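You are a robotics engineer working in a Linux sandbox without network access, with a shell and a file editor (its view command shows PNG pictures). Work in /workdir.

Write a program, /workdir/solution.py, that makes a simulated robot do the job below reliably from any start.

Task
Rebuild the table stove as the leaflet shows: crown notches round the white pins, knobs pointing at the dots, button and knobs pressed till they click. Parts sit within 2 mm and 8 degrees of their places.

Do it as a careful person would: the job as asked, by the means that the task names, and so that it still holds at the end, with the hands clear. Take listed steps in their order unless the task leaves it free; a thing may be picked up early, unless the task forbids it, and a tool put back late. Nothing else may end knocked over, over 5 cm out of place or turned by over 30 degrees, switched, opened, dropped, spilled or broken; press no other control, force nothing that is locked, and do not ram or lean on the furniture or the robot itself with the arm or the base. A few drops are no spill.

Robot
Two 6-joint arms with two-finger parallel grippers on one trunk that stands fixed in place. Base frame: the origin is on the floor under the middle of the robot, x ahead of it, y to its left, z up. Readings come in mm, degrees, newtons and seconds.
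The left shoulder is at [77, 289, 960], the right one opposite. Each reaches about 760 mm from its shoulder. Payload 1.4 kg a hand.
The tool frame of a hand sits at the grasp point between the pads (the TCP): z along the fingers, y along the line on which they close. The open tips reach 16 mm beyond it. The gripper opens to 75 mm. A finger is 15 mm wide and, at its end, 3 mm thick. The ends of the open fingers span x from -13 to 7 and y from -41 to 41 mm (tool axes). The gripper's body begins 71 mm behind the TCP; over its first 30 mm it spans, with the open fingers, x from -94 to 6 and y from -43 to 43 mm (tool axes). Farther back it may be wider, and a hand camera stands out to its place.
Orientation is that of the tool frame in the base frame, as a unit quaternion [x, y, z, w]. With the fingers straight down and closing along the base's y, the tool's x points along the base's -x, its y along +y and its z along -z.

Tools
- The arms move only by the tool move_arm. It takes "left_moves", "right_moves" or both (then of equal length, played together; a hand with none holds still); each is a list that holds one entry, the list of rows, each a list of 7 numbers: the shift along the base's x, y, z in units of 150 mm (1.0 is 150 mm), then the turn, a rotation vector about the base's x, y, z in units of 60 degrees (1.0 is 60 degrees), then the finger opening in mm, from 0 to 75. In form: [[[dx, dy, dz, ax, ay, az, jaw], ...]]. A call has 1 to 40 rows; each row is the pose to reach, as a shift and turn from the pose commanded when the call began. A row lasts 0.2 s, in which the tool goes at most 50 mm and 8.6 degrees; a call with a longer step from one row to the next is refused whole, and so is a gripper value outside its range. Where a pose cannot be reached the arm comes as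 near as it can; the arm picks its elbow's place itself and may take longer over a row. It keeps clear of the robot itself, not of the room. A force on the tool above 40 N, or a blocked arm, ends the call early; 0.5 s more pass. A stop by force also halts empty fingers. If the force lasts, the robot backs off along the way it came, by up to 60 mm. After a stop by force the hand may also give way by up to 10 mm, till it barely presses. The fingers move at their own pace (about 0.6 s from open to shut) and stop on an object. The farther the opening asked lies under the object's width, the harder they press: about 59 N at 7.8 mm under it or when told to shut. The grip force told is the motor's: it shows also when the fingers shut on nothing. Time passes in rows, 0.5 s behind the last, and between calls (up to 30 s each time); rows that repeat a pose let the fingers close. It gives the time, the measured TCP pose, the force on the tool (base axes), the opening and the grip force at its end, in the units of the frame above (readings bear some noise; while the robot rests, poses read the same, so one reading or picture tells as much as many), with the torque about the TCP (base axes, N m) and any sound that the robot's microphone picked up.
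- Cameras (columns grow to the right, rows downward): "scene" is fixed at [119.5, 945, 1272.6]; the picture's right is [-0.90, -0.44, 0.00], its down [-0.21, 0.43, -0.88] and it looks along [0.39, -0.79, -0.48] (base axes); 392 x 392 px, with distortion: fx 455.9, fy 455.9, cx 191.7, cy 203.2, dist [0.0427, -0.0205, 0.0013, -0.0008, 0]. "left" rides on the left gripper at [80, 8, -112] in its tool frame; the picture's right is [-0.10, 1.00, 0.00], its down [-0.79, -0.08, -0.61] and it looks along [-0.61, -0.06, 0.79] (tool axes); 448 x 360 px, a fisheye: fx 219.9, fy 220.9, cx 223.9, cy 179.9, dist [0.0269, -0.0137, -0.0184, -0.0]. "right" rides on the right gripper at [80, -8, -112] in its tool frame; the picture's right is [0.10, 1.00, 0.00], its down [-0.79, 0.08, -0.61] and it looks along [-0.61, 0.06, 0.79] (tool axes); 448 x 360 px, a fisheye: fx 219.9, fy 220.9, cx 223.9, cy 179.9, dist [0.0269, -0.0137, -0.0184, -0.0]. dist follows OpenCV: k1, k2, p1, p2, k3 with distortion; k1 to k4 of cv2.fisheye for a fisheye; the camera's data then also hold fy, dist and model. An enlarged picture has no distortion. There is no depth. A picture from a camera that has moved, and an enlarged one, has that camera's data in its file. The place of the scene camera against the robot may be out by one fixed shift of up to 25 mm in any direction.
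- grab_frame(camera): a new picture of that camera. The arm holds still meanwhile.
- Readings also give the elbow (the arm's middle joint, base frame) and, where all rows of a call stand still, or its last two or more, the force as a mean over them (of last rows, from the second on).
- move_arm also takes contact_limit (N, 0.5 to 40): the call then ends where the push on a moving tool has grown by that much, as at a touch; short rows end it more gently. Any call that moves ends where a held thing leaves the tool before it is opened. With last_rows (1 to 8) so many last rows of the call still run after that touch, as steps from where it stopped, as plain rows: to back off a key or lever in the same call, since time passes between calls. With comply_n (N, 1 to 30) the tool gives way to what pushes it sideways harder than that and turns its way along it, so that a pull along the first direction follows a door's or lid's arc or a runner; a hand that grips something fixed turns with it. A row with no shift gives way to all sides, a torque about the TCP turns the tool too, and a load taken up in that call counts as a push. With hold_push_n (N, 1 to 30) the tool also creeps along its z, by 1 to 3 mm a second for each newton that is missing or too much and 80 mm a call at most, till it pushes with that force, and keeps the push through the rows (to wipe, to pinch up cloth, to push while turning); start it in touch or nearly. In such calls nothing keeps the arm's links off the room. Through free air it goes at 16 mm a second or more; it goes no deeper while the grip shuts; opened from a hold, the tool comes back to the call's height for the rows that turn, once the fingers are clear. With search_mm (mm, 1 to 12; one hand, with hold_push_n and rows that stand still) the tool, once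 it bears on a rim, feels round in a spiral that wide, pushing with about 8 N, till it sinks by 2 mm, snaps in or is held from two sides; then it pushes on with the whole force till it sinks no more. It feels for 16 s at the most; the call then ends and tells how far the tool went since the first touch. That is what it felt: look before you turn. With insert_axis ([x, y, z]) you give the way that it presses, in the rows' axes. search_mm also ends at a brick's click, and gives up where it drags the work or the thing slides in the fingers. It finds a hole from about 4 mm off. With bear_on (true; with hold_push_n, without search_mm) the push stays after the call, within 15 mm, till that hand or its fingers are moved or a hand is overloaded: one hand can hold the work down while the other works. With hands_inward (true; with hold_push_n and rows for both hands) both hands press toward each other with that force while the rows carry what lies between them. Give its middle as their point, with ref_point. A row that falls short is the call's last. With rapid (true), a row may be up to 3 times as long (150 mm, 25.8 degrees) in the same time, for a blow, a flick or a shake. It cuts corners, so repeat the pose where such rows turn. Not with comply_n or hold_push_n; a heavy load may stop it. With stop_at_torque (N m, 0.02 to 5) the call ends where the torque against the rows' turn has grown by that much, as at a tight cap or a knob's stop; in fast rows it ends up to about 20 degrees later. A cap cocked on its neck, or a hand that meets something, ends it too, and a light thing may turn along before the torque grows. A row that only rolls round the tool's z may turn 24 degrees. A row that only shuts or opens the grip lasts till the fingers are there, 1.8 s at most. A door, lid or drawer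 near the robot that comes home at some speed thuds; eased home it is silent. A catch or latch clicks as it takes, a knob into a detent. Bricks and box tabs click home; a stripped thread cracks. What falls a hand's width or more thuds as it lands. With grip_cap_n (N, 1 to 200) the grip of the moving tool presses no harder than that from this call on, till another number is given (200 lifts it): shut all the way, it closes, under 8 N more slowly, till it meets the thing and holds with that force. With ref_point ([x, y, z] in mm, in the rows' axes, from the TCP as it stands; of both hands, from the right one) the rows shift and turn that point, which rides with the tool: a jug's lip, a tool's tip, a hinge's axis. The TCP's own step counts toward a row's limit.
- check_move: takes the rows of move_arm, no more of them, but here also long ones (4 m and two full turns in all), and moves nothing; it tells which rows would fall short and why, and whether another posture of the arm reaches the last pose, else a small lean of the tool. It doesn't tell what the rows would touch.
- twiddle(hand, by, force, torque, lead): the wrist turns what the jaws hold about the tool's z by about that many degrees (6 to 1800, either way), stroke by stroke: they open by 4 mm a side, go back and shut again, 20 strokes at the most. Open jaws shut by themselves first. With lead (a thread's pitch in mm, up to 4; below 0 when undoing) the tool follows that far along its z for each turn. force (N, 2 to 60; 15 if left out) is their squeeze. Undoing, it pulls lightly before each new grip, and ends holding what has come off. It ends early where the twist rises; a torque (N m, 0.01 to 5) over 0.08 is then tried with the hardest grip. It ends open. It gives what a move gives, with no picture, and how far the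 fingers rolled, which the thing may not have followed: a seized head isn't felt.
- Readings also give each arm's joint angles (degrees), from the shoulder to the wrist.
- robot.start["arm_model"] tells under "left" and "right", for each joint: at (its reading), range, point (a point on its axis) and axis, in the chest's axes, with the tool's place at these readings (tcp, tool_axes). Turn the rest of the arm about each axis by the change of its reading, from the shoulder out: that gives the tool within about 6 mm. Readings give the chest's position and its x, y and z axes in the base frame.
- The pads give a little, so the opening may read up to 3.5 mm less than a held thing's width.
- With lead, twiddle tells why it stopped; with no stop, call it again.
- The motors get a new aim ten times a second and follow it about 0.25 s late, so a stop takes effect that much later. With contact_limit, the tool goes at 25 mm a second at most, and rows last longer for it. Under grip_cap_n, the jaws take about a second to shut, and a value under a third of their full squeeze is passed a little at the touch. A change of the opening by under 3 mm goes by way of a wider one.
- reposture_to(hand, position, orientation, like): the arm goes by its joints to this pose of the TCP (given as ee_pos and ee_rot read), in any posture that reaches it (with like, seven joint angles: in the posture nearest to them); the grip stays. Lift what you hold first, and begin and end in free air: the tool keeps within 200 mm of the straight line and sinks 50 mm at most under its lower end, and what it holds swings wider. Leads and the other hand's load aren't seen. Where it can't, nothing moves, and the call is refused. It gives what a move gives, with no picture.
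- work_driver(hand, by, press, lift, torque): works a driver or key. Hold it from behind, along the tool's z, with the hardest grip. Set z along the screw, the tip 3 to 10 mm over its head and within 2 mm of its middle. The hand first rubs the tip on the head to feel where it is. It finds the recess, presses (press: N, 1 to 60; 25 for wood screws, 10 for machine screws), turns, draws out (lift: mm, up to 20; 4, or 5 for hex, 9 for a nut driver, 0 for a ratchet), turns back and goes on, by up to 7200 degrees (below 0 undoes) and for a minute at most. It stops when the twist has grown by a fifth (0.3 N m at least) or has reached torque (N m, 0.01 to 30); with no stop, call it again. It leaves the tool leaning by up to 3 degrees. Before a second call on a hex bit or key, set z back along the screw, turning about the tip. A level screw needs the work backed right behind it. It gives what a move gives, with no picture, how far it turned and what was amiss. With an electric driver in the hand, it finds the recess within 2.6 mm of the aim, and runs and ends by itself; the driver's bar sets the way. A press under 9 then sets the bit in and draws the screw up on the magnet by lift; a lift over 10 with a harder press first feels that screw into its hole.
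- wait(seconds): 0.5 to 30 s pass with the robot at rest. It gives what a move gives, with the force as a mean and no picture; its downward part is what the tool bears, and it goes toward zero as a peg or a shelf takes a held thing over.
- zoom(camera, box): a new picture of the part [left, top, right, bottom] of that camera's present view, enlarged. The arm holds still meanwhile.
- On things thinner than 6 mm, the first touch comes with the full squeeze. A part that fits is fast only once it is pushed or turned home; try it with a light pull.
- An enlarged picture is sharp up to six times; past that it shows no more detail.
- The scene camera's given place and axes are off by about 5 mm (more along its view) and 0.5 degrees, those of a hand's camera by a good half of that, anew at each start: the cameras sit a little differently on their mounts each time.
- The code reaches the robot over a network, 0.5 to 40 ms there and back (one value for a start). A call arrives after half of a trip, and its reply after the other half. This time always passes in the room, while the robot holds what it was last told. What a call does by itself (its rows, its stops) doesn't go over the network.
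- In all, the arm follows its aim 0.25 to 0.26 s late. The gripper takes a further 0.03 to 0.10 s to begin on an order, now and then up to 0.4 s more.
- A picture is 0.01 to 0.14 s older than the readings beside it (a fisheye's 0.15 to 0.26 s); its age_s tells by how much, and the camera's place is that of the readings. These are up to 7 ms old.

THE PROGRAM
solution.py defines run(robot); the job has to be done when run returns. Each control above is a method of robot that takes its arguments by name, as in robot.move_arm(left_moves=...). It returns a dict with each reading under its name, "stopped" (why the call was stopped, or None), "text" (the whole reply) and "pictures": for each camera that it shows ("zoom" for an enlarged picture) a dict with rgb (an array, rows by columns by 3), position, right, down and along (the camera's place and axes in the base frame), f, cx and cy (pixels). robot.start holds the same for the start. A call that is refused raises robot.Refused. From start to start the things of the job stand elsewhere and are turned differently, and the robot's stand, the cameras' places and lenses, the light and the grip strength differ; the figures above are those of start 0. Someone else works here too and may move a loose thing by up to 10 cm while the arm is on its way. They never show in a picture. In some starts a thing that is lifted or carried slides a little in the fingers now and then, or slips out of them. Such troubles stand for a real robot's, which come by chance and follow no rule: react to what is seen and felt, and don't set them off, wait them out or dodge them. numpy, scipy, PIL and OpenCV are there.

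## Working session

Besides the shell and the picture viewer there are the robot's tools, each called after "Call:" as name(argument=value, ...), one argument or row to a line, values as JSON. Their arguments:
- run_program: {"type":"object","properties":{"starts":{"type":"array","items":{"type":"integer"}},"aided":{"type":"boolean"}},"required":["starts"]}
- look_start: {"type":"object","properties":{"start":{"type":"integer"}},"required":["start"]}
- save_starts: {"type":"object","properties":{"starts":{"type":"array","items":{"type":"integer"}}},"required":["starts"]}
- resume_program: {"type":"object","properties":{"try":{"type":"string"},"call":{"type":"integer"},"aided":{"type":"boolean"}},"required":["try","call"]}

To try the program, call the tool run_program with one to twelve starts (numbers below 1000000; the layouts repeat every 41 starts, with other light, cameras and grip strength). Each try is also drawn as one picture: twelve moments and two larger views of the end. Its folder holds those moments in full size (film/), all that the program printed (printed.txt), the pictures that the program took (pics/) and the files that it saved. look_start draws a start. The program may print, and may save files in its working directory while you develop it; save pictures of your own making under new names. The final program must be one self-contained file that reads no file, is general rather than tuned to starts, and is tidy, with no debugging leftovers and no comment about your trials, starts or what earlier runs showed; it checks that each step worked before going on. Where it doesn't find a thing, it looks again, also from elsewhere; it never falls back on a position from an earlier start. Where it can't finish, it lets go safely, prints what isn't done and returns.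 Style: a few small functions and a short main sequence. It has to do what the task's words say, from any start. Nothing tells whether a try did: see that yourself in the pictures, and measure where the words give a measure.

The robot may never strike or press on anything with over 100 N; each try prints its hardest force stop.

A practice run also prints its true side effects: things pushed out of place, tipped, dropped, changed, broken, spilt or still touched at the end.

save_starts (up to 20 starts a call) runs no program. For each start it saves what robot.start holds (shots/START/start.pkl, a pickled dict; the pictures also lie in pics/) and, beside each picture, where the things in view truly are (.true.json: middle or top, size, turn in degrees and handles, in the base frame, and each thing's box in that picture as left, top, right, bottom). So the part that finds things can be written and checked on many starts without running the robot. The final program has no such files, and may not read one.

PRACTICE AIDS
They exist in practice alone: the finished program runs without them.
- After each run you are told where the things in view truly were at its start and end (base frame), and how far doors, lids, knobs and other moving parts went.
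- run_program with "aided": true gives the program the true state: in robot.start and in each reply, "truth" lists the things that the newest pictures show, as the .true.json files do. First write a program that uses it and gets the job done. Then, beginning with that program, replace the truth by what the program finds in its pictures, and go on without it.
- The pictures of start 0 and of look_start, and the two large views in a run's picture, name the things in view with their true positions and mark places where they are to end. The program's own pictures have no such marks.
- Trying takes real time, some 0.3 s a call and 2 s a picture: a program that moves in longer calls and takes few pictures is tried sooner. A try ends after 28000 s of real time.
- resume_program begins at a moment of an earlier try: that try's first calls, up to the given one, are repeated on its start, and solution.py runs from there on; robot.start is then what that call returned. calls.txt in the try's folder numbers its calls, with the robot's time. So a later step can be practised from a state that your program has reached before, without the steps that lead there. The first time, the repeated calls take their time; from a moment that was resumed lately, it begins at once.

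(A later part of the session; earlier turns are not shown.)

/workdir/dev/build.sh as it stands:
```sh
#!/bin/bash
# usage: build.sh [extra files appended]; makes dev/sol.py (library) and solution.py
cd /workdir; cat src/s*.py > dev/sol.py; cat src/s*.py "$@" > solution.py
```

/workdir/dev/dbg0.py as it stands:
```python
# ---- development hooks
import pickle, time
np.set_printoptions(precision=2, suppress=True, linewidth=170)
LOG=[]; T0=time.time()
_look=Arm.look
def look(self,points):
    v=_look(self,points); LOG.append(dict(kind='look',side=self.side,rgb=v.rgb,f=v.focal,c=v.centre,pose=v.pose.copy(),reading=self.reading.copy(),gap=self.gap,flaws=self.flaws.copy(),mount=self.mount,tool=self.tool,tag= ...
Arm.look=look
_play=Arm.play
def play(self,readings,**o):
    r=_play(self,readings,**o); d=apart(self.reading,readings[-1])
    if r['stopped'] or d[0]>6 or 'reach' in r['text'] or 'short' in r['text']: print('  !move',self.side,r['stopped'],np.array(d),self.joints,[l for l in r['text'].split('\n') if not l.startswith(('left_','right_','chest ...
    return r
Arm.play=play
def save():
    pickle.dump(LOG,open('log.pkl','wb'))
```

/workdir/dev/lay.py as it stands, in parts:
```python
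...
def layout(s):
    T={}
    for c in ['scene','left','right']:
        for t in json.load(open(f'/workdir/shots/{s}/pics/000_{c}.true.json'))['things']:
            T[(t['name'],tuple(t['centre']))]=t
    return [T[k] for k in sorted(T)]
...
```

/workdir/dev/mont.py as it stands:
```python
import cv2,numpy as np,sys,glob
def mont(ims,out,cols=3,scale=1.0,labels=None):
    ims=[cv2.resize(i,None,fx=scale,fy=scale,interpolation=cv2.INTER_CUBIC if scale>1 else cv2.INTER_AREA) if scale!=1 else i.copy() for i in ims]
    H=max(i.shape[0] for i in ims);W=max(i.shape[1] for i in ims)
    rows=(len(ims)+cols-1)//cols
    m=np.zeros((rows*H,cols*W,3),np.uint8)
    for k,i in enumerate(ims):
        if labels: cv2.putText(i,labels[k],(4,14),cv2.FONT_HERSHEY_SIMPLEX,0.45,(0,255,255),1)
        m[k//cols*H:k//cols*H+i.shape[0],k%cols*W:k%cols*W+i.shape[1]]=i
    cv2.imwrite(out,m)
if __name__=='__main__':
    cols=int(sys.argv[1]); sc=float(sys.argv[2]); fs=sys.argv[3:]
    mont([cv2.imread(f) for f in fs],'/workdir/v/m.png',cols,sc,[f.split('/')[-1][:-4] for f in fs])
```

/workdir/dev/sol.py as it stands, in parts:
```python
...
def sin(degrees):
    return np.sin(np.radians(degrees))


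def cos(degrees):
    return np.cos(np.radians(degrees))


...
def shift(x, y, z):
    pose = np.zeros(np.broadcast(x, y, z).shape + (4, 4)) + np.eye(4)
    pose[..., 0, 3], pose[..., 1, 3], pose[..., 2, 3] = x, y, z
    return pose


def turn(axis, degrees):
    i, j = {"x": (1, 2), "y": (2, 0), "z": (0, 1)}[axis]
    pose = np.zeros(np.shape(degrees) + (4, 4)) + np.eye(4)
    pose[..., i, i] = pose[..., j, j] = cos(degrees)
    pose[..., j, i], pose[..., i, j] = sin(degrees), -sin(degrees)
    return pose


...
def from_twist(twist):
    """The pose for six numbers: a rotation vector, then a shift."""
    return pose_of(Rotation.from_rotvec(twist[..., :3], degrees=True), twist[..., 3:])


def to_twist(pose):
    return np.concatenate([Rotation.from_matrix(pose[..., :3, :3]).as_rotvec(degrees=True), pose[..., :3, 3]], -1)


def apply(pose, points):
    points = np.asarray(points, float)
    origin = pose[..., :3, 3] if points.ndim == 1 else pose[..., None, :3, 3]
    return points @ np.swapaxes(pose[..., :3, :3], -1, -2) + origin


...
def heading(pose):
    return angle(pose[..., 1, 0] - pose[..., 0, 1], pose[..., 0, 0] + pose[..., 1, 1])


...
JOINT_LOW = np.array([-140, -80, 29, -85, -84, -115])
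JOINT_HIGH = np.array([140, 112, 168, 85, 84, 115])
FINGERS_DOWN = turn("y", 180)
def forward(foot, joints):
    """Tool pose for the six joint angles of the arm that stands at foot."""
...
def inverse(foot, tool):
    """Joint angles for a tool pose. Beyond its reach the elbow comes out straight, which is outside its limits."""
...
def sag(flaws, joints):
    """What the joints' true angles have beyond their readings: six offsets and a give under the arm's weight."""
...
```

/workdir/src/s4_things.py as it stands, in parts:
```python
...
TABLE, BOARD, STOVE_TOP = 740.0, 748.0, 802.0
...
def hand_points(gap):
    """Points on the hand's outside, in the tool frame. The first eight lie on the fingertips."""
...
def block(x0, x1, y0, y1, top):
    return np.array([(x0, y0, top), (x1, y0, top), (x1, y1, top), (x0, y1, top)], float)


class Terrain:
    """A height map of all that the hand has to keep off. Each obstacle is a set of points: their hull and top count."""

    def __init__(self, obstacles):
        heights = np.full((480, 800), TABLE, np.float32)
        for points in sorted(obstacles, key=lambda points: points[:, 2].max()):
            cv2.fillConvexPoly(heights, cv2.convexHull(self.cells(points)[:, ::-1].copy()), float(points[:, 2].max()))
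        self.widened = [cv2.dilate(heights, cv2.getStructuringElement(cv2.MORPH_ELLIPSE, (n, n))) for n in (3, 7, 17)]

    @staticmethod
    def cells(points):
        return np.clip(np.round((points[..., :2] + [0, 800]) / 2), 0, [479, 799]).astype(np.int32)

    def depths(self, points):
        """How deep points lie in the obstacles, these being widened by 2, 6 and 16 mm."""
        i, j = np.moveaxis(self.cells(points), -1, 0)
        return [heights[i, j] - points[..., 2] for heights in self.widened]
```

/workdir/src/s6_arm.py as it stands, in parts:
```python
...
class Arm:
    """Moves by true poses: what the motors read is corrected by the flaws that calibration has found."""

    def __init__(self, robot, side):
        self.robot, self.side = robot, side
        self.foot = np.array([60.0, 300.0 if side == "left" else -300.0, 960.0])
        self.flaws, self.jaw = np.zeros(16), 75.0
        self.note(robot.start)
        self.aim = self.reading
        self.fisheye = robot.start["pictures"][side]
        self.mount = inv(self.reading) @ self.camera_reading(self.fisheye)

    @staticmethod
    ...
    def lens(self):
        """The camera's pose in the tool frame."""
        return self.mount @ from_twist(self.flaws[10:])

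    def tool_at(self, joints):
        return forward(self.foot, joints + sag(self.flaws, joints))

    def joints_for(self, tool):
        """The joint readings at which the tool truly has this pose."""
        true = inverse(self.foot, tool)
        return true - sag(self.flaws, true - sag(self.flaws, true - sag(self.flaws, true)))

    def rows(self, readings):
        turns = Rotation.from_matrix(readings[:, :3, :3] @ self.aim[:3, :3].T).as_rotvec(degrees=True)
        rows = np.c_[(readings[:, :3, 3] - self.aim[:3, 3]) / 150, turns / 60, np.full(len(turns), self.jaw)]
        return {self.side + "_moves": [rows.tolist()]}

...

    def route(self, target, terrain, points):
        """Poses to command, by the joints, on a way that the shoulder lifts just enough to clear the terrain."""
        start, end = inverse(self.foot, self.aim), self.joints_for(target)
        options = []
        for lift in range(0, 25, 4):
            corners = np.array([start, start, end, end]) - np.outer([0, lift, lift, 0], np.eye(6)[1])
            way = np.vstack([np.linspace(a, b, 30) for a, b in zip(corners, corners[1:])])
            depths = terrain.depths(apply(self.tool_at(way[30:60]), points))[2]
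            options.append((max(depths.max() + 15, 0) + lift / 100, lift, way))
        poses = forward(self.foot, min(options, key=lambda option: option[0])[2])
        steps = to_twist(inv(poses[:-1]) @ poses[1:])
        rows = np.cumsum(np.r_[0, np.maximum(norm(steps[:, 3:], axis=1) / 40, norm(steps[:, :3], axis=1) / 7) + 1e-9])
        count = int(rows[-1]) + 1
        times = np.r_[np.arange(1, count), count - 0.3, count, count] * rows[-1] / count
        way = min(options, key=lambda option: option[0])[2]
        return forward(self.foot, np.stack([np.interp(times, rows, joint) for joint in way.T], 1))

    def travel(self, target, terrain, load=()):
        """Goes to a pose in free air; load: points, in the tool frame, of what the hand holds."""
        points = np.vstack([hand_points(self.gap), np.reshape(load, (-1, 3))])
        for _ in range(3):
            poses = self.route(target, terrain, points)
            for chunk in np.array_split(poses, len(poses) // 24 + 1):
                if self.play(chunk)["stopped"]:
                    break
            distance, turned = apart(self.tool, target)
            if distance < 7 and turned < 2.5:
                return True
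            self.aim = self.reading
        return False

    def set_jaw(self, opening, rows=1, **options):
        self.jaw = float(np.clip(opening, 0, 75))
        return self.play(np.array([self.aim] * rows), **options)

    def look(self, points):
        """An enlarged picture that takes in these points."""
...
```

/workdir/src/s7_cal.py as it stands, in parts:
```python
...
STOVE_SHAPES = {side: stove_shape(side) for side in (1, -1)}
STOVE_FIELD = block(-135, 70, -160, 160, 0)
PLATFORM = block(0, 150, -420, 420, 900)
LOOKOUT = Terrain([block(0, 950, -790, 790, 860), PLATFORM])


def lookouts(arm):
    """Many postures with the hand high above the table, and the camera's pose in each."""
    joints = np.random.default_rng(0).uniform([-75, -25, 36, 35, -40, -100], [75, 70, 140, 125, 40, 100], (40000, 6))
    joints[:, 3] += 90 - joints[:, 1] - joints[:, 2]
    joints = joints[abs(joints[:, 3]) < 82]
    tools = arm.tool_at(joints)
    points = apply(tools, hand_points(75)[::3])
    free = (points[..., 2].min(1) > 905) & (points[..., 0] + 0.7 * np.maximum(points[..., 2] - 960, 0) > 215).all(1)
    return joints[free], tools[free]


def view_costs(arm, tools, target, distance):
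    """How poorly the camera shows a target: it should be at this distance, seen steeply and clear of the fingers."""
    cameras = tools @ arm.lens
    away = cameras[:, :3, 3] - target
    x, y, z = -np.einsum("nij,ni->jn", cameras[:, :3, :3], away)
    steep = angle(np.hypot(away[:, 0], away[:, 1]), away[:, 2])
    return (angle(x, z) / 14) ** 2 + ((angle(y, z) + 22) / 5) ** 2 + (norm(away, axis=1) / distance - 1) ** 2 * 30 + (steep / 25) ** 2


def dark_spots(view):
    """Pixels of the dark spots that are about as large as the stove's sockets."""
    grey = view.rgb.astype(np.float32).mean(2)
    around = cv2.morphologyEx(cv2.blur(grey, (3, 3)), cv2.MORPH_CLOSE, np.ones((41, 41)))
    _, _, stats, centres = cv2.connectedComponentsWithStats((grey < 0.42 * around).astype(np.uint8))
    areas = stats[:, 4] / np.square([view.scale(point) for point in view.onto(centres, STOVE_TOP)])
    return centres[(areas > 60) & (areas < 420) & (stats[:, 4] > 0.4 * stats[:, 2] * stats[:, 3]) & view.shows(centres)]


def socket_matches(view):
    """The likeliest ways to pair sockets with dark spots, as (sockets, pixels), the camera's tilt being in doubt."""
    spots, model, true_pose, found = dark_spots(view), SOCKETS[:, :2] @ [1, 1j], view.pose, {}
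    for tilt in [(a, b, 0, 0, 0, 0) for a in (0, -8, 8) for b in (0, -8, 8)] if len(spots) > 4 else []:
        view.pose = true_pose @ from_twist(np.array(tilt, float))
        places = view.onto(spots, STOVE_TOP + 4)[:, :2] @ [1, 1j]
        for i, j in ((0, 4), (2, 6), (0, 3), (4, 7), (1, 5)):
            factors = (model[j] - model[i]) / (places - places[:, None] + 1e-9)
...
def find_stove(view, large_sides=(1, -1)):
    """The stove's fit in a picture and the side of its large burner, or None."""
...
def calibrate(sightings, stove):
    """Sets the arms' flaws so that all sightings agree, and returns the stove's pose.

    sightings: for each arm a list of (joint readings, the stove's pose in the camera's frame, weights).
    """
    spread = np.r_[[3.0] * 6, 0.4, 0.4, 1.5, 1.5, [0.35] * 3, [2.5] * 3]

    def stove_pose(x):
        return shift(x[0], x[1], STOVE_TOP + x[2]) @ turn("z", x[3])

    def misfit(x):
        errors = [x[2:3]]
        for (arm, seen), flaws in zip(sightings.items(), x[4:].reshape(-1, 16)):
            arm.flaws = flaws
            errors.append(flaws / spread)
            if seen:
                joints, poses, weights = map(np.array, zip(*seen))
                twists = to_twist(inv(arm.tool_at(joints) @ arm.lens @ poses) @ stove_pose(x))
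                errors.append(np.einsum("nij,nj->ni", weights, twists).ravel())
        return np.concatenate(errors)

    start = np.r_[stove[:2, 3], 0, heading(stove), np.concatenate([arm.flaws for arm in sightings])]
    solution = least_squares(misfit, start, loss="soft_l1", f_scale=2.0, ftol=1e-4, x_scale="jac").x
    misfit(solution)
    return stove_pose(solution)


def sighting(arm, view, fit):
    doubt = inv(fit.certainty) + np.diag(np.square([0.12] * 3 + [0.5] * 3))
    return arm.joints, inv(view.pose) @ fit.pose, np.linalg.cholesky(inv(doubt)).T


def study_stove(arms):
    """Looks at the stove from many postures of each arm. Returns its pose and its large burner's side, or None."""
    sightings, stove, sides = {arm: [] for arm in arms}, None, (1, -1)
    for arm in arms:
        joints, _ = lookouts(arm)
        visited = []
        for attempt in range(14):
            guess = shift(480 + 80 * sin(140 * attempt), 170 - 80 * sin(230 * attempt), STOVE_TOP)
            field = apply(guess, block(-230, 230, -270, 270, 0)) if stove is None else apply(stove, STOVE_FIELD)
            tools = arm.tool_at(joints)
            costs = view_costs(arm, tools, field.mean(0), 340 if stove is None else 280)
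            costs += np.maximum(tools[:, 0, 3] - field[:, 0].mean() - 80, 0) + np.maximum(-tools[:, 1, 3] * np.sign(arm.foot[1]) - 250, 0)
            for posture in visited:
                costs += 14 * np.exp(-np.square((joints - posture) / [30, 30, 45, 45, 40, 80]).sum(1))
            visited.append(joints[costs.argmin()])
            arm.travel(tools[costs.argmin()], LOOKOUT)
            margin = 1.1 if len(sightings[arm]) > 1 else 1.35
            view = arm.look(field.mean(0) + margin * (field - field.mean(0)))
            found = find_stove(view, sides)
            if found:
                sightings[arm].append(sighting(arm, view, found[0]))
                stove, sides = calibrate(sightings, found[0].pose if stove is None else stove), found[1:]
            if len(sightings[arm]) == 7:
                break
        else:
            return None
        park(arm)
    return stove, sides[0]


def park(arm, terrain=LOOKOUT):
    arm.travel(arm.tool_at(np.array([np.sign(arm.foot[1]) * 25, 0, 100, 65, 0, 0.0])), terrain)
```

View /workdir/v/m.png

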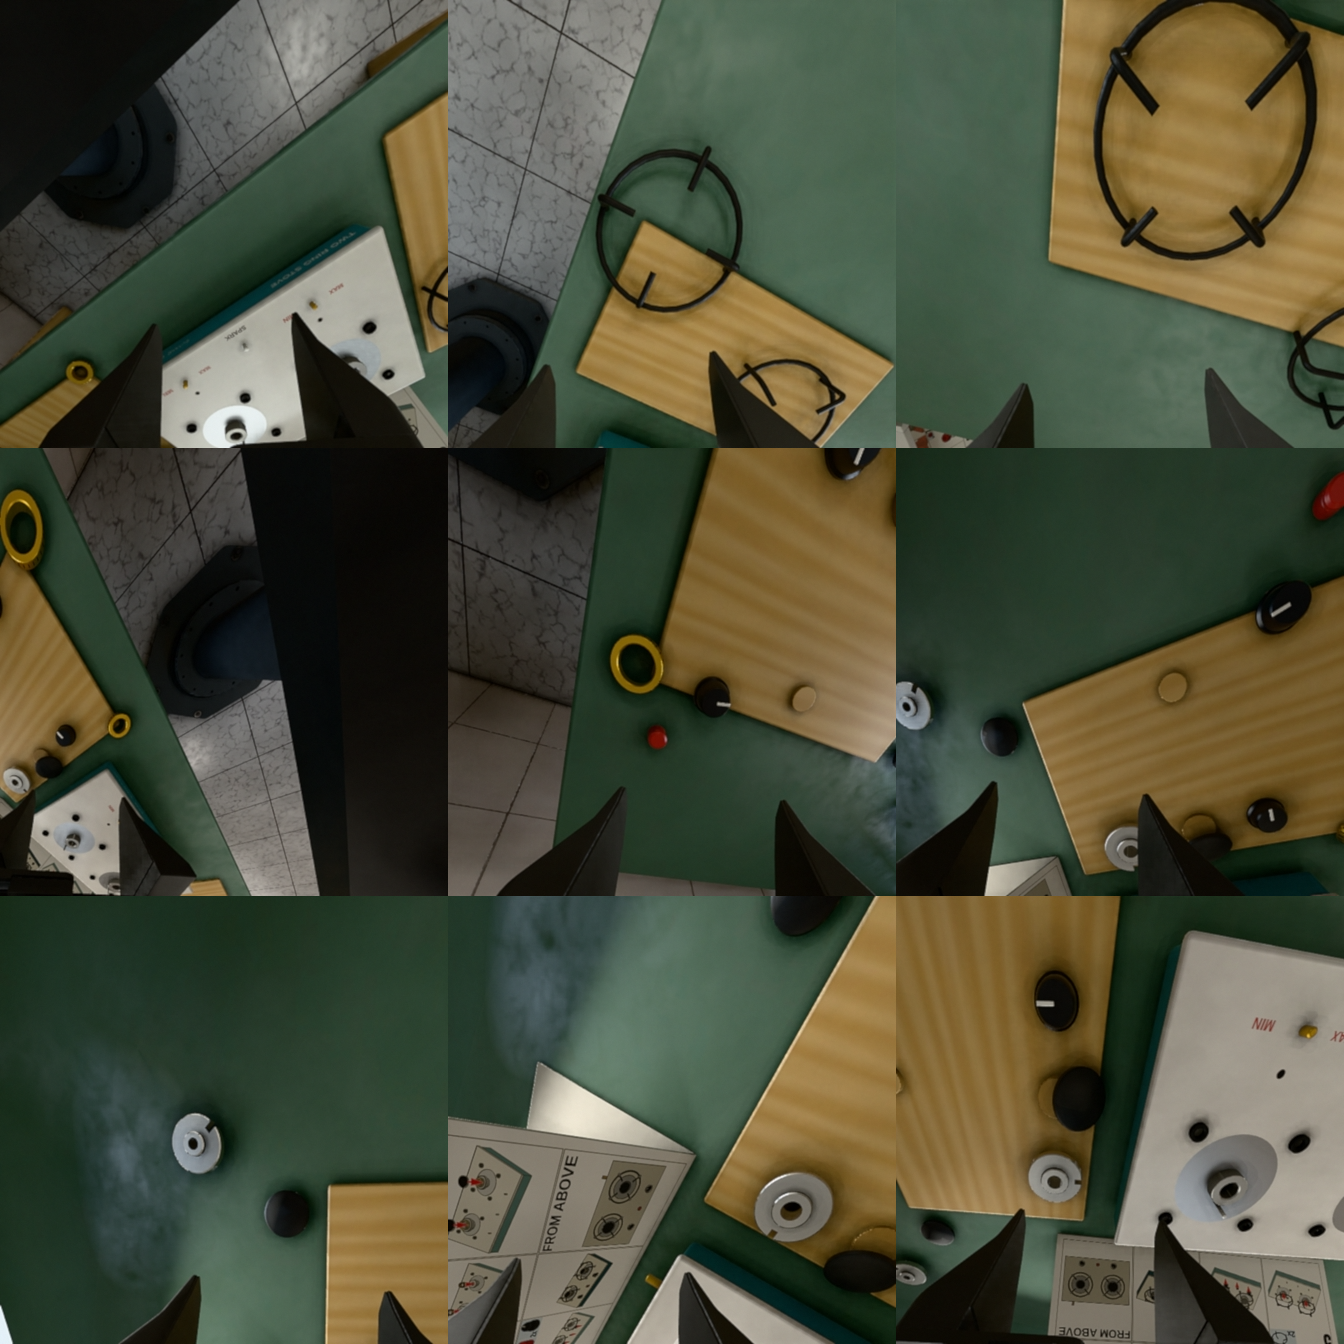

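```bash
cd /workdir/dev && python3 - <<'E'
from lay import *
for s in range(31):
    L=layout(s); g=lambda n:[t for t in L if t['name']==n]
    st=g('table stove')[0]; c=np.array(st['centre'])
    o=f"{s:2d} st {c[:2]} {st['yaw']:.0f} "
    for n in ('stove leaflet','burner board','support board'):
        for t in g(n): o+=f"| {n[:7]} {(np.array(t['centre'])-c)[:2]} {t['yaw']:.0f} "+(str(t['size']) if s==0 else '')
    print(o)
print({t['name'] for s in range(31) for t in layout(s)})
E
python3 mont.py 4 0.85 ../shots/{0,5,14,18,19,23,27,30}/pics/000_scene.png
```

```text
 0 st [561. 148.] -90 | burner  [  -1. -343.] -90 [220.0, 290.0, 15.0]
 1 st [436. 181.] -89 | stove l [251. -14.] -90 | burner  [ -26. -326.] -90 | support [-12. 297.] -90 
 2 st [502. 239.] -90 | burner  [ -42. -334.] -90 
 3 st [429.  86.] -86 | burner  [ -19. -331.] -90 | support [-26. 306.] -94 
 4 st [535.  80.] -90 | burner  [ -25. -325.] -90 
 5 st [384. 242.] -90 | stove l [272. -22.] -87 | burner  [ -23. -334.] -92 | support [-37. 304.] -97 
 6 st [565. 139.] -91 | burner  [  -5. -334.] -90 
 7 st [504. 177.] -92 | burner  [ -44. -322.] -90 | support [-31. 303.] -90 
 8 st [394. 135.] -86 | stove l [262. -17.] -90 | burner  [ -34. -330.] -90 | support [-19. 312.] -92 
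 9 st [559. 128.] -90 | burner  [ -49. -323.] -90 
10 st [463. 177.] -87 | burner  [  -3. -322.] -90 | support [ -3. 303.] -90 
11 st [435. 230.] -90 | stove l [247. -45.] -90 | burner  [ -25. -325.] -90 | support [-20. 292.] -90 
12 st [431. 132.] -93 | burner  [ -21. -327.] -90 
13 st [557. 165.] -90 | burner  [ -47. -310.] -90 
14 st [443. 187.] -92 | burner  [ -33. -332.] -90 | support [-29. 298.] -92 
15 st [353. 128.] -91 | stove l [302. -45.] -93 | burner  [   7. -323.] -90 
16 st [486. 122.] -87 | burner  [ -26. -317.] -90 | support [-32. 292.] -89 
17 st [485. 130.] -90 | burner  [ -25. -325.] -90 
18 st [522. 185.] 91 | burner  [ -12. -330.] -90 
19 st [554. 185.] -178 | burner  [   0. -374.] -93 
20 st [499. 144.] -89 | burner  [ -39. -339.] -90 
21 st [488.  78.] -87 | burner  [ -28. -323.] -90 | support [-40. 303.] -90 
22 st [435. 230.] -90 | stove l [270. -17.] -88 | burner  [ -25. -325.] -90 | support [-16. 312.] -84 
23 st [420. 178.] 85 | burner  [  40. -323.] -90 | support [ 40. 302.] -90 
24 st [578. 193.] -91 
25 st [600. 125.] -91 
26 st [485. 130.] -90 | burner  [ -25. -325.] -90 
27 st [429. 181.] -88 | burner  [ -19. -326.] -90 
28 st [493. 280.] -91 | burner  [ -33. -325.] -90 | support [-29. 288.] -88 
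29 st [477. 226.] -90 | burner  [ -17. -321.] -90 
30 st [509. 237.] 86 | burner  [   1. -332.] -90 | support [-13. 308.] -87 
{'small stove cap', 'stove leaflet', 'small burner crown', 'stove knob', 'large stove cap', 'small flame ring', 'burner board', 'large flame ring', 'spark button', 'large burner crown', 'stove pan support', 'support board', 'table stove'}
```

View /workdir/v/m.png

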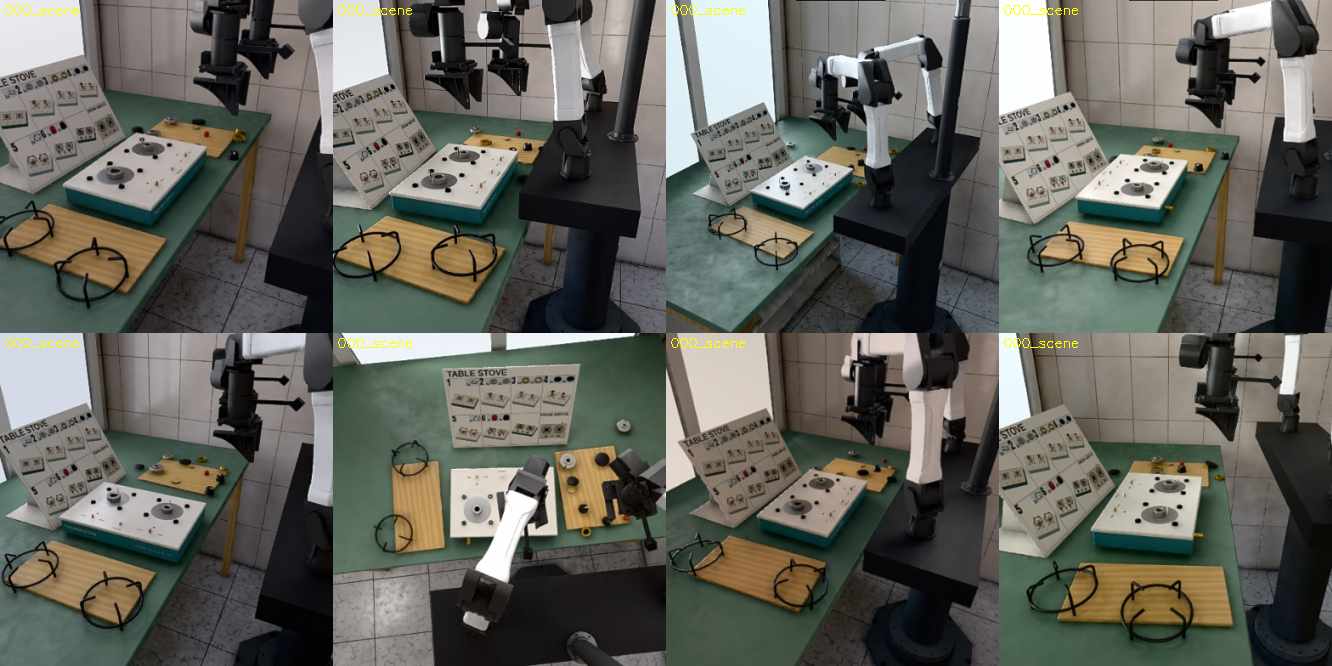

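```bash
cd /workdir && python3 - <<'E'
import re
# ---- terrain
s=open('src/s4_things.py').read()
a=s.index('class Terrain')
s=s[:a]+'''PLATFORM = block(0, 150, -420, 420, 900)


def leaflet_room(x, y, half_width=228):
    """Steps that enclose the leaflet, which leans back behind a stove whose box stands at x, y."""
    return [block(x + 145 + 0.55 * z, x + 420, y - 30 - half_width, y - 30 + half_width, TABLE + z + 14)
            for z in range(0, 266, 14)]


class Terrain:
    """A height map, in cells of 2 mm, of all that the hand has to keep off.

    Each obstacle is a set of points, whose hull and top count. They stand on the ground, a height or a map of heights.
    """
    SIZE = (480, 800)

    def __init__(self, obstacles, ground=TABLE):
        heights = np.zeros(self.SIZE, np.float32)
        for points in sorted(obstacles, key=lambda points: points[:, 2].max()):
            cv2.fillConvexPoly(heights, cv2.convexHull(self.cells(points)[:, ::-1].copy()), float(points[:, 2].max()))
        self.heights = np.maximum(heights, ground).astype(np.float32)
        self.widened = {margin: cv2.dilate(self.heights, disc(margin + 1)) for margin in (2, 6, 16)}

    @classmethod
    def cells(cls, points):
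        return np.clip(np.round((points[..., :2] + [0, 800]) / 2), 0, np.array(cls.SIZE) - 1).astype(np.int32)

    @classmethod
    def places(cls, height):
        return np.stack(np.broadcast_arrays(*(2.0 * np.indices(cls.SIZE) - [[[0]], [[800]]]), height), -1)

    def depth(self, points, margin):
        """How deep points lie in the obstacles, these being widened by a margin of 2, 6 or 16 mm."""
        i, j = np.moveaxis(self.cells(points), -1, 0)
        return self.widened[margin][i, j] - points[..., 2]


def disc(diameter):
    return cv2.getStructuringElement(cv2.MORPH_ELLIPSE, (int(diameter) | 1,) * 2)
'''
open('src/s4_things.py','w').write(s)
# ---- arm
s=open('src/s6_arm.py').read()
s=s.replace('np.zeros(16), 75.0','np.zeros(19), 75.0')
s=s.replace('''    """Moves by true poses: what the motors read is corrected by the flaws that calibration has found."""''','''    """Moves by true poses: what the motors read is corrected by the flaws that calibration has found.

    flaws: ten numbers for the joints' sag, a twist of the camera on its mount, and a shift of the arm's foot.
    """''')
s=s.replace('from_twist(self.flaws[10:])','from_twist(self.flaws[10:16])')
s=s.replace('return forward(self.foot, joints + sag(self.flaws, joints))','return forward(self.foot + self.flaws[16:], joints + sag(self.flaws, joints))')
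s=s.replace('true = inverse(self.foot, tool)','true = inverse(self.foot + self.flaws[16:], tool)')
s=s.replace('''    def rows(self, readings):''','''    def leeway(self, joints):
        """Degrees that are left to the nearest limit of a joint, as it reads or as it truly stands."""
        both = np.array([joints, joints + sag(self.flaws, joints)])
        return np.minimum(both - JOINT_LOW, JOINT_HIGH - both).min((0, -1))

    def rows(self, readings):''')
a=s.index('    def route'); b=s.index('    def travel')
s=s[:a]+'''    def route(self, target, terrain, points):
        """Poses to command, by the joints, on a way that the shoulder lifts just enough to clear the terrain."""
        start, end = inverse(self.foot, self.aim), self.joints_for(target)
        options = []
        for lift in range(0, 33, 4):
            corners = np.array([start, start, end, end]) - np.outer([0, lift, lift, 0], np.eye(6)[1])
            way = np.vstack([np.linspace(a, b, 30) for a, b in zip(corners, corners[1:])])
            depth = terrain.depth(apply(self.tool_at(way[30:60]), points), 16).max()
            options.append((max(depth + 15, 0) + lift / 100, way))
        way = min(options, key=lambda option: option[0])[1]
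        poses = forward(self.foot, way)
        steps = to_twist(inv(poses[:-1]) @ poses[1:])
        rows = np.cumsum(np.r_[0, np.maximum(norm(steps[:, 3:], axis=1) / 40, norm(steps[:, :3], axis=1) / 7) + 1e-9])
        count = int(rows[-1]) + 1
        times = np.r_[np.arange(1, count), count - 0.3, count, count] * rows[-1] / count
        return forward(self.foot, np.stack([np.interp(times, rows, joint) for joint in way.T], 1))

'''+s[b:]
open('src/s6_arm.py','w').write(s)
# ---- calibration
s=open('src/s7_cal.py').read()
a=s.index('PLATFORM = '); b=s.index('def view_costs')
s=s[:a]+'''

def lookouts(arm, terrain, count):
    """Postures with the hand high above the table and clear of all, and the tool's pose in each."""
    joints = np.random.default_rng(0).uniform([-75, -25, 36, 35, -40, -100], [75, 70, 140, 120, 40, 100], (count, 6))
    joints[:, 3] += 90 - joints[:, 1] - joints[:, 2]
    joints = joints[arm.leeway(joints) > (3 if arm.flaws.any() else 12)]
    tools = arm.tool_at(joints)
    points = apply(tools, hand_points(75)[::3])
    free = ((points[..., 2] > 905) & (terrain.depth(points, 16) < -35) & (points[..., 1] * np.sign(arm.foot[1]) > -260)
            & (abs(points[..., 1]) < 680) & (points[..., 0] + 0.7 * np.maximum(points[..., 2] - 960, 0) > 215)).all(1)
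    return joints[free], tools[free]


'''+s[b:]
s=s.replace("spread = np.r_[[3.0] * 6, 0.4, 0.4, 1.5, 1.5, [0.35] * 3, [2.5] * 3]","spread = np.r_[1.5, [3.0] * 5, 0.4, 0.4, 1.5, 1.5, [0.35] * 3, [2.5] * 3, 30, 8, 8]\n    ahead = np.array([0, 10, 90, 80, 0, 0.0])")
s=s.replace("reshape(-1, 16)","reshape(-1, 19)")
s=s.replace("errors.append(flaws / spread)","errors += [flaws / spread, (arm.tool_at(ahead) - forward(arm.foot, ahead))[:3, 3] / 6]")
s=s.replace("np.square([0.12] * 3 + [0.5] * 3)","np.square([0.15] * 3 + [0.5] * 3)")
a=s.index('def study_stove')
s=s[:a]+'''def study_stove(arms):
    """Looks at the stove from many postures of each arm. Returns its pose and its large burner's side, or None."""
    sightings, stove, sides = {arm: [] for arm in arms}, None, (1, -1)
    terrain = Terrain([PLATFORM] + leaflet_room(380, 200, 400), 860)
    park(arms[1], terrain)
    for arm in arms:
        visited = []
        for attempt in range(14):
            guess = shift(480 + 80 * sin(140 * attempt), 170 - 80 * sin(230 * attempt), STOVE_TOP)
            field = apply(guess, block(-230, 230, -270, 270, 0)) if stove is None else apply(stove, STOVE_FIELD)
            joints, tools = lookouts(arm, terrain, 30000)
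            costs = view_costs(arm, tools, field.mean(0), 340 if stove is None else 260)
            for posture in visited:
                costs += 14 * np.exp(-np.square((joints - posture) / [30, 30, 45, 45, 40, 80]).sum(1))
            visited.append(joints[costs.argmin()])
            arm.travel(tools[costs.argmin()], terrain)
            margin = 1.1 if len(sightings[arm]) > 1 else 1.35
            view = arm.look(field.mean(0) + margin * (field - field.mean(0)))
            found = find_stove(view, sides)
            if found:
                sightings[arm].append(sighting(arm, view, found[0]))
                stove, sides = calibrate(sightings, found[0].pose if stove is None else stove), found[1:]
            if len(sightings[arm]) == 7:
                break
        else:
            return None
        terrain = Terrain([PLATFORM] + leaflet_room(*apply(stove, STOVE_MIDDLE)[:2]), 860)
        park(arm, terrain)
    return stove, sides[0]


def park(arm, terrain):
    arm.travel(arm.tool_at(np.array([np.sign(arm.foot[1]) * 35, 0, 100, 55, 0, 0.0])), terrain)


'''
s=s.replace("STOVE_FIELD = block(-135, 70, -160, 160, 0)\n","STOVE_FIELD, STOVE_MIDDLE = block(-135, 70, -160, 160, 0), (-17, 0, 0)\n")
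open('src/s7_cal.py','w').write(s)
E
cat > dev/e8.py <<'E'

def sight(arm, tools, spots, terrain):
    """For each tool pose, which of the spots its camera shows well: near, steeply, past the fingers and unhidden."""
    cameras = tools @ arm.lens
    x, y, z = np.moveaxis(apply(inv(cameras), spots), -1, 0)
    i, j = np.nonzero((abs(x) < 0.66 * z) & (y < -0.15 * z) & (y > -0.85 * z))
    rays = cameras[i, :3, 3] - spots[j]
    good = norm(rays, axis=1) < np.minimum(430, rays[:, 2] / 0.7)
    for part in (0.1, 0.2, 0.35, 0.55):
        good &= terrain.depth(spots[j] + part * rays, 6) < 0
    shown = np.zeros(x.shape, np.float32)
    shown[i[good], j[good]] = 1
    return shown

def grasp(psi,beta,h,off=0):
    return turn('z',psi)@shift(off,0,h)@turn('y',-beta)@FINGERS_DOWN@shift(-3,0,-12)

def run(robot):
    arms=[Arm(robot,'left'),Arm(robot,'right')]
    try:
        stove,side=study_stove(arms)
        print(stove[:3,3],heading(stove),side,[a.flaws for a in arms],time.time()-T0,time.process_time())
        LOG.append(dict(kind='cal',stove=stove,side=side,flaws=[a.flaws for a in arms]))
        fixed=[PLATFORM,apply(stove,block(-148,115,-181,181,0))]+leaflet_room(*apply(stove,STOVE_MIDDLE)[:2])
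        terrain=Terrain(fixed); high=Terrain(fixed,830)
        spots=Terrain.places(752)[85:395:15,150:760:15].reshape(-1,3)
        spots=spots[(terrain.depth(spots,6)<0)&(np.hypot(spots[:,0]-60,abs(spots[:,1])-300)<740)]
        weight=np.ones(len(spots)); truth={}
        for arm in arms:
            joints,tools=lookouts(arm,terrain,14000); shown=sight(arm,tools,spots,terrain); mine=np.where(spots[:,1]*arm.foot[1]>0,1,.2)
            print(len(joints),len(spots),(shown.max(0)>0).mean(),time.process_time())
            while True:
                gain=shown@(weight*mine); k=(gain*(1-abs(joints-arm.joints).max(1)/600)).argmax()
                if gain[k]<6: break
                arm.travel(tools[k],high); arm.tag=('tile',gain[k])
                seen=spots[shown[k]>0]
                arm.look(np.vstack([seen+d for d in block(-25,25,-25,25,0)])); weight[shown[k]>0]=0
                for t in LAST['truth'] if isinstance(LAST['truth'],list) else LAST['truth']['things']: truth[t['name'],tuple(t['centre'])]=t
            park(arm,high)
        print('unseen',weight.sum(),time.time()-T0,time.process_time())
        LOG.append(dict(kind='truth',truth=list(truth.values())))
        ts=[t for t in truth.values() if t['name']=='table stove'][0]
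        W=shift(*apply(stove,STOVE_MIDDLE)[:2],0)@turn('z',(heading(stove)-ts['yaw']+45)%90-45)@shift(-ts['centre'][0],-ts['centre'][1],0)
        print('W',to_twist(W))
        things=sorted([t for t in truth.values() if t['name'] not in ('table stove','stove leaflet','burner board','support board')],key=lambda t:t['centre'][1])
        last=None
        for t in things:
            c=apply(W,t['centre']); big='support' in t['name']; arm=arms[0] if big else arms[1]
            if last not in (None,arm): park(last,high)
            last=arm
            psi,beta=np.meshgrid(np.arange(0,360,10.),np.arange(-30,61,10.)); psi,beta=psi.ravel(),beta.ravel()
            T=shift(c[0],c[1],c[2]+(110 if big else 62))@grasp(psi,beta,0); q=arm.joints_for(T)
            cost=np.where((arm.leeway(q)>2)&(terrain.depth(apply(T,hand_points(75)),16).max(1)<-10)&(apply(T,hand_points(75))[...,2].min(1)>805),(q[:,5]/60)**2,1e3)
            for want in (0,35):
                k=(cost+((beta-want)/15)**2).argmin()
                if cost[k]>500: print('no pose',t['name']); continue
                cost+=3*np.exp(-((q[:,5]-q[k,5])/40)**2)
                arm.travel(T[k],Terrain(fixed,790)); arm.tag=('close',t['name'],c,t['tilt'],t['yaw'],beta[k]); r=t['size'][0]/2+8
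                arm.look(np.array([c+[r*cos(a),r*sin(a),z] for a in range(0,360,30) for z in (-t['size'][2]/2,t['size'][2]/2)]))
        for arm in arms:
            park(arm,high)
            for g in (75,30):
                arm.set_jaw(g,4); arm.tag=('fingers',g)
                arm.look(apply(arm.tool,[(x,y*(g/2+8),z) for x in (-10,10) for y in (1,-1) for z in (-15,20)]))
        print(time.time()-T0,time.process_time())
    finally: save()
E
python3 - <<'E'
s=open('/workdir/dev/dbg0.py').read()
s=s.replace("def save():","""LAST={}
class Spy:
    def __init__(s,r): s.r=r; s.start=r.start; s.Refused=r.Refused
    def __getattr__(s,n):
        def f(**k):
            o=getattr(s.r,n)(**k); LAST.update(o); return o
        return f
_init=Arm.__init__
Arm.__init__=lambda s,r,side:_init(s,Spy(r),side)
def save():""")
open('/workdir/dev/dbg0.py','w').write(s)
E
dev/build.sh dev/dbg0.py dev/e8.py && python3 -c "import solution" && echo ok
```

```text
ok
```

Call:
run_program(
  starts=[1,27,26,14],
  aided=true,
)

```text
start 1: the program ran to its end; ended at 225 s after 119 calls; force stops 0; side effects: none; picture: runs/012_start1/film.png
truly, at the start (base frame, mm): table stove middle [436.0, 181.0, 784.0], turned -89.0 degrees; large burner crown middle [496.0, -59.0, 761.0], turned 26.0 degrees; large flame ring middle [439.0, -185.0, 753.0], turned -71.0 degrees; large stove cap middle [333.0, -170.0, 754.0], turned 45.0 degrees; stove pan support middle [542.0, 552.0, 771.0], turned -137.0 degrees; small burner crown middle [539.0, -289.0, 753.0], turned -58.0 degrees; small flame ring middle [460.0, -283.0, 745.0], turned 173.0 degrees; small stove cap middle [364.0, -314.0, 746.0], turned -167.0 degrees; stove pan support middle [333.0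, 571.0, 771.0], turned 108.0 degrees; stove knob middle [341.0, -70.0, 758.0], turned -73.0 degrees; stove knob middle [268.0, -159.0, 758.0], turned 90.0 degrees; spark button middle [387.0, -274.0, 749.0], turned -8.0 degrees; burner board middle [410.0, -145.0, 747.0], turned -90.0 degrees; stove leaflet middle [687.0, 167.0, 873.0], turned -90.0 degrees; support board middle [424.0, 478.0, 744.0], turned -90.0 degrees
truly, at the end (base frame, mm): table stove middle [436.0, 181.0, 784.0], turned -89.0 degrees; large burner crown middle [496.0, -59.0, 761.0], turned 26.0 degrees; large flame ring middle [439.0, -185.0, 753.0], turned -71.0 degrees; large stove cap middle [333.0, -170.0, 754.0], turned 45.0 degrees; stove pan support middle [542.0, 552.0, 771.0], turned -137.0 degrees; small burner crown middle [600.0, -302.0, 753.0], turned -59.0 degrees; small flame ring middle [460.0, -283.0, 745.0], turned 173.0 degrees; small stove cap middle [364.0, -314.0, 746.0], turned -167.0 degrees; stove pan support middle [333.0, 571.0, 771.0], turned 108.0 degrees; stove knob middle [341.0, -70.0, 758.0], turned -73.0 degrees; stove knob middle [268.0, -159.0, 758.0], turned 90.0 degrees; spark button middle [387.0, -274.0, 749.0], turned -8.0 degrees; support board middle [424.0, 478.0, 744.0], turned -90.0 degrees; burner board middle [410.0, -145.0, 747.0], turned -90.0 degrees
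[455.41 184.97 802.15] 1.5616217076095724 1 [array([ 0.95, -1.05,  2.14,  2.22, -1.57,  4.02,  0.06, -0.34,  0.51, -0.8 , -0.29, -0.14,  0.07, -2.32, -0.32,  2.56, 12.47, -1.73, -6.23]), array([-0.74, -0.08, -0.42, -1.49,  2.32, -0.65,  0.02,  0.24,  0.24,  1.53, -0.17,  0.48,  0.15,  3.36,  0.78,  0.26, -4.5 , -1.79,  3.26])] 140.01496243476868 26.255837256
2079 620 0.7983870967741935 26.714876503
2265 620 0.6483870967741936 27.741940076
  !move right stopped in row 12 (right hand): the arm was blocked; the commanded pose is now the measured one [47.38 12.55] [-30.95  32.64  75.97  54.48   9.99  78.71] ['the right forearm leant on something, up to 12 N', 'stops so far: 1', 'stopped in row 12 (right hand): the arm was blocked; the commanded pose is now the measured one']
  !move right stopped in row 3 (right hand): the arm was blocked (forearm on something outside); the commanded pose is now the measured one [47.79 10.3 ] [-30.95  33.31  74.72  56.07  11.41  81.82] ['the right forearm leant on something, up to 30 N', 'stops so far: 2', 'stopped in row 3 (right hand): the arm was blocked (forearm on something outside); the commanded pose is now the measured one']
  !move right stopped in row 3 (right hand): the arm was blocked; the commanded pose is now the measured one [47.51  9.37] [-30.83  33.7   74.1   56.59  12.02  83.57] ['the right forearm leant on something, up to 41 N', 'hardest press of base, trunk or arm so far: 37 N', 'stops so far: 3', 'stopped in row 3 (right hand): the arm was blocked; the commanded pose is now the measured one']
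unseen 12.0 198.82955384254456 28.096077725
W [ 0.    0.    0.56  4.21 -0.76  0.  ]
no pose small stove cap
no pose small stove cap
no pose small flame ring
no pose small flame ring
274.90330719947815 29.619711887

start 27: the program ran to its end; ended at 234 s after 123 calls; force stops 0; side effects: none; picture: runs/012_start27/film.png
truly, at the start (base frame, mm): table stove middle [429.0, 181.0, 784.0], turned -88.0 degrees; large burner crown middle [567.0, -80.0, 753.0], turned -99.0 degrees; large flame ring middle [452.0, -85.0, 753.0], turned 64.0 degrees; large stove cap middle [379.0, -147.0, 754.0], turned -106.0 degrees; stove pan support middle [595.0, 546.0, 771.0], turned 84.0 degrees; small burner crown middle [494.0, -327.0, 753.0], turned -102.0 degrees; small flame ring middle [284.0, -263.0, 751.0], turned -37.0 degrees; small stove cap middle [255.0, -156.0, 747.0], turned -63.0 degrees; stove pan support middle [290.0, 512.0, 771.0], turned 99.0 degrees; stove knob middle [390.0, -13.0, 754.0], turned -87.0 degrees; stove knob middle [336.0, -209.0, 758.0], turned 90.0 degrees; spark button middle [338.0, -326.0, 748.0], turned -41.0 degrees; burner board middle [410.0, -145.0, 747.0], turned -90.0 degrees
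truly, at the end (base frame, mm): table stove middle [429.0, 181.0, 784.0], turned -88.0 degrees; large burner crown middle [567.0, -80.0, 753.0], turned -99.0 degrees; large flame ring middle [452.0, -85.0, 753.0], turned 64.0 degrees; large stove cap middle [379.0, -147.0, 754.0], turned -106.0 degrees; stove pan support middle [595.0, 546.0, 771.0], turned 84.0 degrees; small burner crown middle [494.0, -327.0, 753.0], turned -102.0 degrees; small flame ring middle [284.0, -263.0, 751.0], turned -37.0 degrees; small stove cap middle [255.0, -156.0, 747.0], turned -63.0 degrees; stove pan support middle [290.0, 512.0, 771.0], turned 99.0 degrees; stove knob middle [336.0, -209.0, 758.0], turned 90.0 degrees; spark button middle [338.0, -326.0, 748.0], turned -41.0 degrees; support board middle [426.0, 500.0, 744.0], turned -85.0 degrees; burner board middle [410.0, -145.0, 747.0], turned -90.0 degrees
[447.87 185.36 802.  ] 1.7219992515034017 1 [array([ 0.75, -0.9 ,  3.24,  1.41, -0.43,  0.24,  0.02, -0.31,  0.09, -1.22, -0.06,  0.2 ,  0.06,  2.04,  4.25,  0.25, 13.57, -0.36, -0.61]), array([-0.41,  1.32, -1.73,  0.09,  0.65, -2.02, -0.04,  0.33, -0.47,  0.38,  0.01, -0.34, -0.12, -3.3 , -2.19,  0.28, -1.51, -0.09,  4.37])] 136.41633415222168 24.554146181
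2148 617 0.7974068071312804 25.006951032
2259 617 0.6434359805510534 26.018761012
unseen 14.0 194.37920260429382 26.411640446
W [ 0.    0.   -0.28  1.01  5.93  0.  ]
no pose small stove cap
no pose small stove cap
274.9404282569885 28.114634742

start 26: the program ran to its end; ended at 259 s after 131 calls; force stops 4, the hardest at 40 N; side effects: none; picture: runs/012_start26/film.png
truly, at the start (base frame, mm): table stove middle [485.0, 130.0, 784.0], turned -90.0 degrees; large burner crown middle [535.0, -122.0, 761.0], turned 0.0 degrees; large flame ring middle [301.0, -296.0, 750.0], turned -164.0 degrees; large stove cap middle [457.0, -103.0, 760.0], turned -167.0 degrees; stove pan support middle [526.0, 416.0, 775.0], turned 104.0 degrees; small burner crown middle [723.0, -340.0, 753.0], turned 130.0 degrees; small flame ring middle [317.0, -85.0, 751.0], turned -17.0 degrees; small stove cap middle [643.0, -280.0, 746.0], turned 91.0 degrees; stove pan support middle [332.0, 525.0, 771.0], turned 45.0 degrees; stove knob middle [395.0, -124.0, 758.0], turned -175.0 degrees; stove knob middle [372.0, -299.0, 758.0], turned -77.0 degrees; spark button middle [336.0, -354.0, 748.0], turned -61.0 degrees; burner board middle [460.0, -195.0, 747.0], turned -90.0 degrees
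truly, at the end (base frame, mm): table stove middle [485.0, 130.0, 784.0], turned -90.0 degrees; large burner crown middle [540.0, -131.0, 761.0], turned 4.0 degrees; large flame ring middle [301.0, -296.0, 750.0], turned -164.0 degrees; large stove cap middle [457.0, -102.0, 760.0], turned -167.0 degrees; stove pan support middle [526.0, 416.0, 775.0], turned 104.0 degrees; small burner crown middle [723.0, -340.0, 753.0], turned 130.0 degrees; small flame ring middle [317.0, -85.0, 751.0], turned -17.0 degrees; small stove cap middle [644.0, -272.0, 746.0], turned 86.0 degrees; stove pan support middle [332.0, 525.0, 771.0], turned 45.0 degrees; stove knob middle [395.0, -124.0, 758.0], turned -175.0 degrees; stove knob middle [372.0, -299.0, 758.0], turned -77.0 degrees; spark button middle [336.0, -354.0, 748.0], turned -61.0 degrees; support board middle [463.0, 440.0, 744.0], turned -92.0 degrees; burner board middle [460.0, -195.0, 747.0], turned -90.0 degrees
ed pose is now the measured one']
  !move right stopped in row 7 (right hand): the force on the tool passed its limit at 40 N (the readings are from after the stop); the commanded pose is now the measured one [20.11  2.24] [ -7.07  67.43  39.79  30.26  20.96 -28.36] ['stops so far: 2, the hardest at 40 N', 'stopped in row 7 (right hand): the force on the tool passed its limit at 40 N (the readings are from after the stop); the commanded pose is now the measured one']
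  !move right stopped in row 5 (right hand): the force on the tool passed its limit at 40 N (the readings are from after the stop); the commanded pose is now the measured one [7.58 0.19] [ -7.22  66.92  39.15  29.57  20.81 -28.86] ['stops so far: 3, the hardest at 40 N', 'stopped in row 5 (right hand): the force on the tool passed its limit at 40 N (the readings are from after the stop); the commanded pose is now the measured one']
  !move right stopped in row 2 (right hand): the force on the tool passed its limit at 40 N (the readings are from after the stop); the commanded pose is now the measured one [19.93  1.87] [ -7.15  67.72  39.49  30.16  20.81 -28.99] ['stops so far: 4, the hardest at 40 N', 'stopped in row 2 (right hand): the force on the tool passed its limit at 40 N (the readings are from after the stop); the commanded pose is now the measured one']
  !move right stopped in row 13 (right hand): the arm was blocked; the commanded pose is now the measured one [9.26 0.34] [  1.76  18.1  115.01  36.2   -2.64   3.01] ['stops so far: 5, the hardest at 40 N', 'stopped in row 13 (right hand): the arm was blocked; the commanded pose is now the measured one']
no pose small stove cap
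no pose small stove cap
  !move right None [27.35  6.52] [20.31 66.7  31.8  63.97 -2.11 31.37] ['stops so far: 5, the hardest at 40 N']
  !move right None [37.31  8.29] [20.29 67.59 32.63 60.49 -2.26 31.79] ['stops so far: 5, the hardest at 40 N']
  !move right stopped in row 3 (right hand): the force on the tool passed its limit at 40 N (the readings are from after the stop); the commanded pose is now the measured one [36.22  8.92] [20.43 65.2  37.64 57.24 -2.86 31.82] ['stops so far: 6, the hardest at 40 N', 'stopped in row 3 (right hand): the force on the tool passed its limit at 40 N (the readings are from after the stop); the commanded pose is now the measured one']
  !move right None [11.1   2.08] [30.39 47.   70.84 53.15 -3.55  1.64] ['stops so far: 6, the hardest at 40 N']
304.48809242248535 31.496553926

start 14: the program ran to its end; ended at 203 s after 104 calls; force stops 0; side effects: none; picture: runs/012_start14/film.png
truly, at the start (base frame, mm): table stove middle [443.0, 187.0, 784.0], turned -92.0 degrees; large burner crown middle [567.0, -59.0, 753.0], turned -18.0 degrees; large flame ring middle [280.0, -340.0, 745.0], turned 47.0 degrees; large stove cap middle [237.0, -230.0, 746.0], turned -14.0 degrees; stove pan support middle [516.0, 538.0, 775.0], turned -117.0 degrees; small burner crown middle [735.0, -152.0, 753.0], turned -165.0 degrees; small flame ring middle [268.0, 25.0, 745.0], turned 99.0 degrees; small stove cap middle [467.0, -265.0, 747.0], turned 26.0 degrees; stove pan support middle [286.0, 574.0, 771.0], turned 82.0 degrees; stove knob middle [362.0, -66.0, 758.0], turned -80.0 degrees; stove knob middle [349.0, -136.0, 758.0], turned -117.0 degrees; spark button middle [407.0, -299.0, 748.0], turned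 46.0 degrees; burner board middle [410.0, -145.0, 747.0], turned -90.0 degrees; support board middle [414.0, 485.0, 744.0], turned -92.0 degrees
truly, at the end (base frame, mm): table stove middle [443.0, 187.0, 784.0], turned -92.0 degrees; large burner crown middle [567.0, -59.0, 753.0], turned -18.0 degrees; large flame ring middle [280.0, -340.0, 745.0], turned 47.0 degrees; large stove cap middle [237.0, -230.0, 746.0], turned -14.0 degrees; stove pan support middle [516.0, 538.0, 775.0], turned -117.0 degrees; small burner crown middle [735.0, -152.0, 753.0], turned -165.0 degrees; small flame ring middle [268.0, 25.0, 745.0], turned 99.0 degrees; small stove cap middle [467.0, -265.0, 747.0], turned 26.0 degrees; stove pan support middle [286.0, 574.0, 771.0], turned 82.0 degrees; stove knob middle [362.0, -66.0, 758.0], turned -80.0 degrees; stove knob middle [349.0, -136.0, 758.0], turned -117.0 degrees; spark button middle [407.0, -299.0, 748.0], turned 46.0 degrees; support board middle [414.0, 485.0, 744.0], turned -92.0 degrees; burner board middle [410.0, -145.0, 747.0], turned -90.0 degrees
[464.02 187.21 802.16] -1.3575355233485433 1 [array([ 0.93, -0.63,  1.94, -1.03, -1.37,  2.05,  0.03, -0.36,  0.56, -0.41, -0.08,  0.16,  0.08,  1.42,  1.19, -2.55, -1.5 , -2.29, -2.24]), array([ 0.36, -1.02,  0.51, -0.95, -2.08, -1.12,  0.06, -0.02,  0.18,  0.7 ,  0.16,  0.25,  0.17, -0.02, -1.52, -1.91, -3.23,  4.3 , -2.12])] 140.73525834083557 25.889886219
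2251 625 0.8016 26.287453628
2268 625 0.6416 27.34461501
unseen 12.0 193.7155523300171 27.625762562
W [ 0.    0.    0.64  6.15 -4.34  0.  ]
no pose large flame ring
no pose large flame ring
no pose small stove cap
no pose small stove cap
no pose large stove cap
no pose large stove cap
no pose small burner crown
no pose small burner crown
no pose small flame ring
no pose small flame ring
249.36938786506653 28.784953462
```

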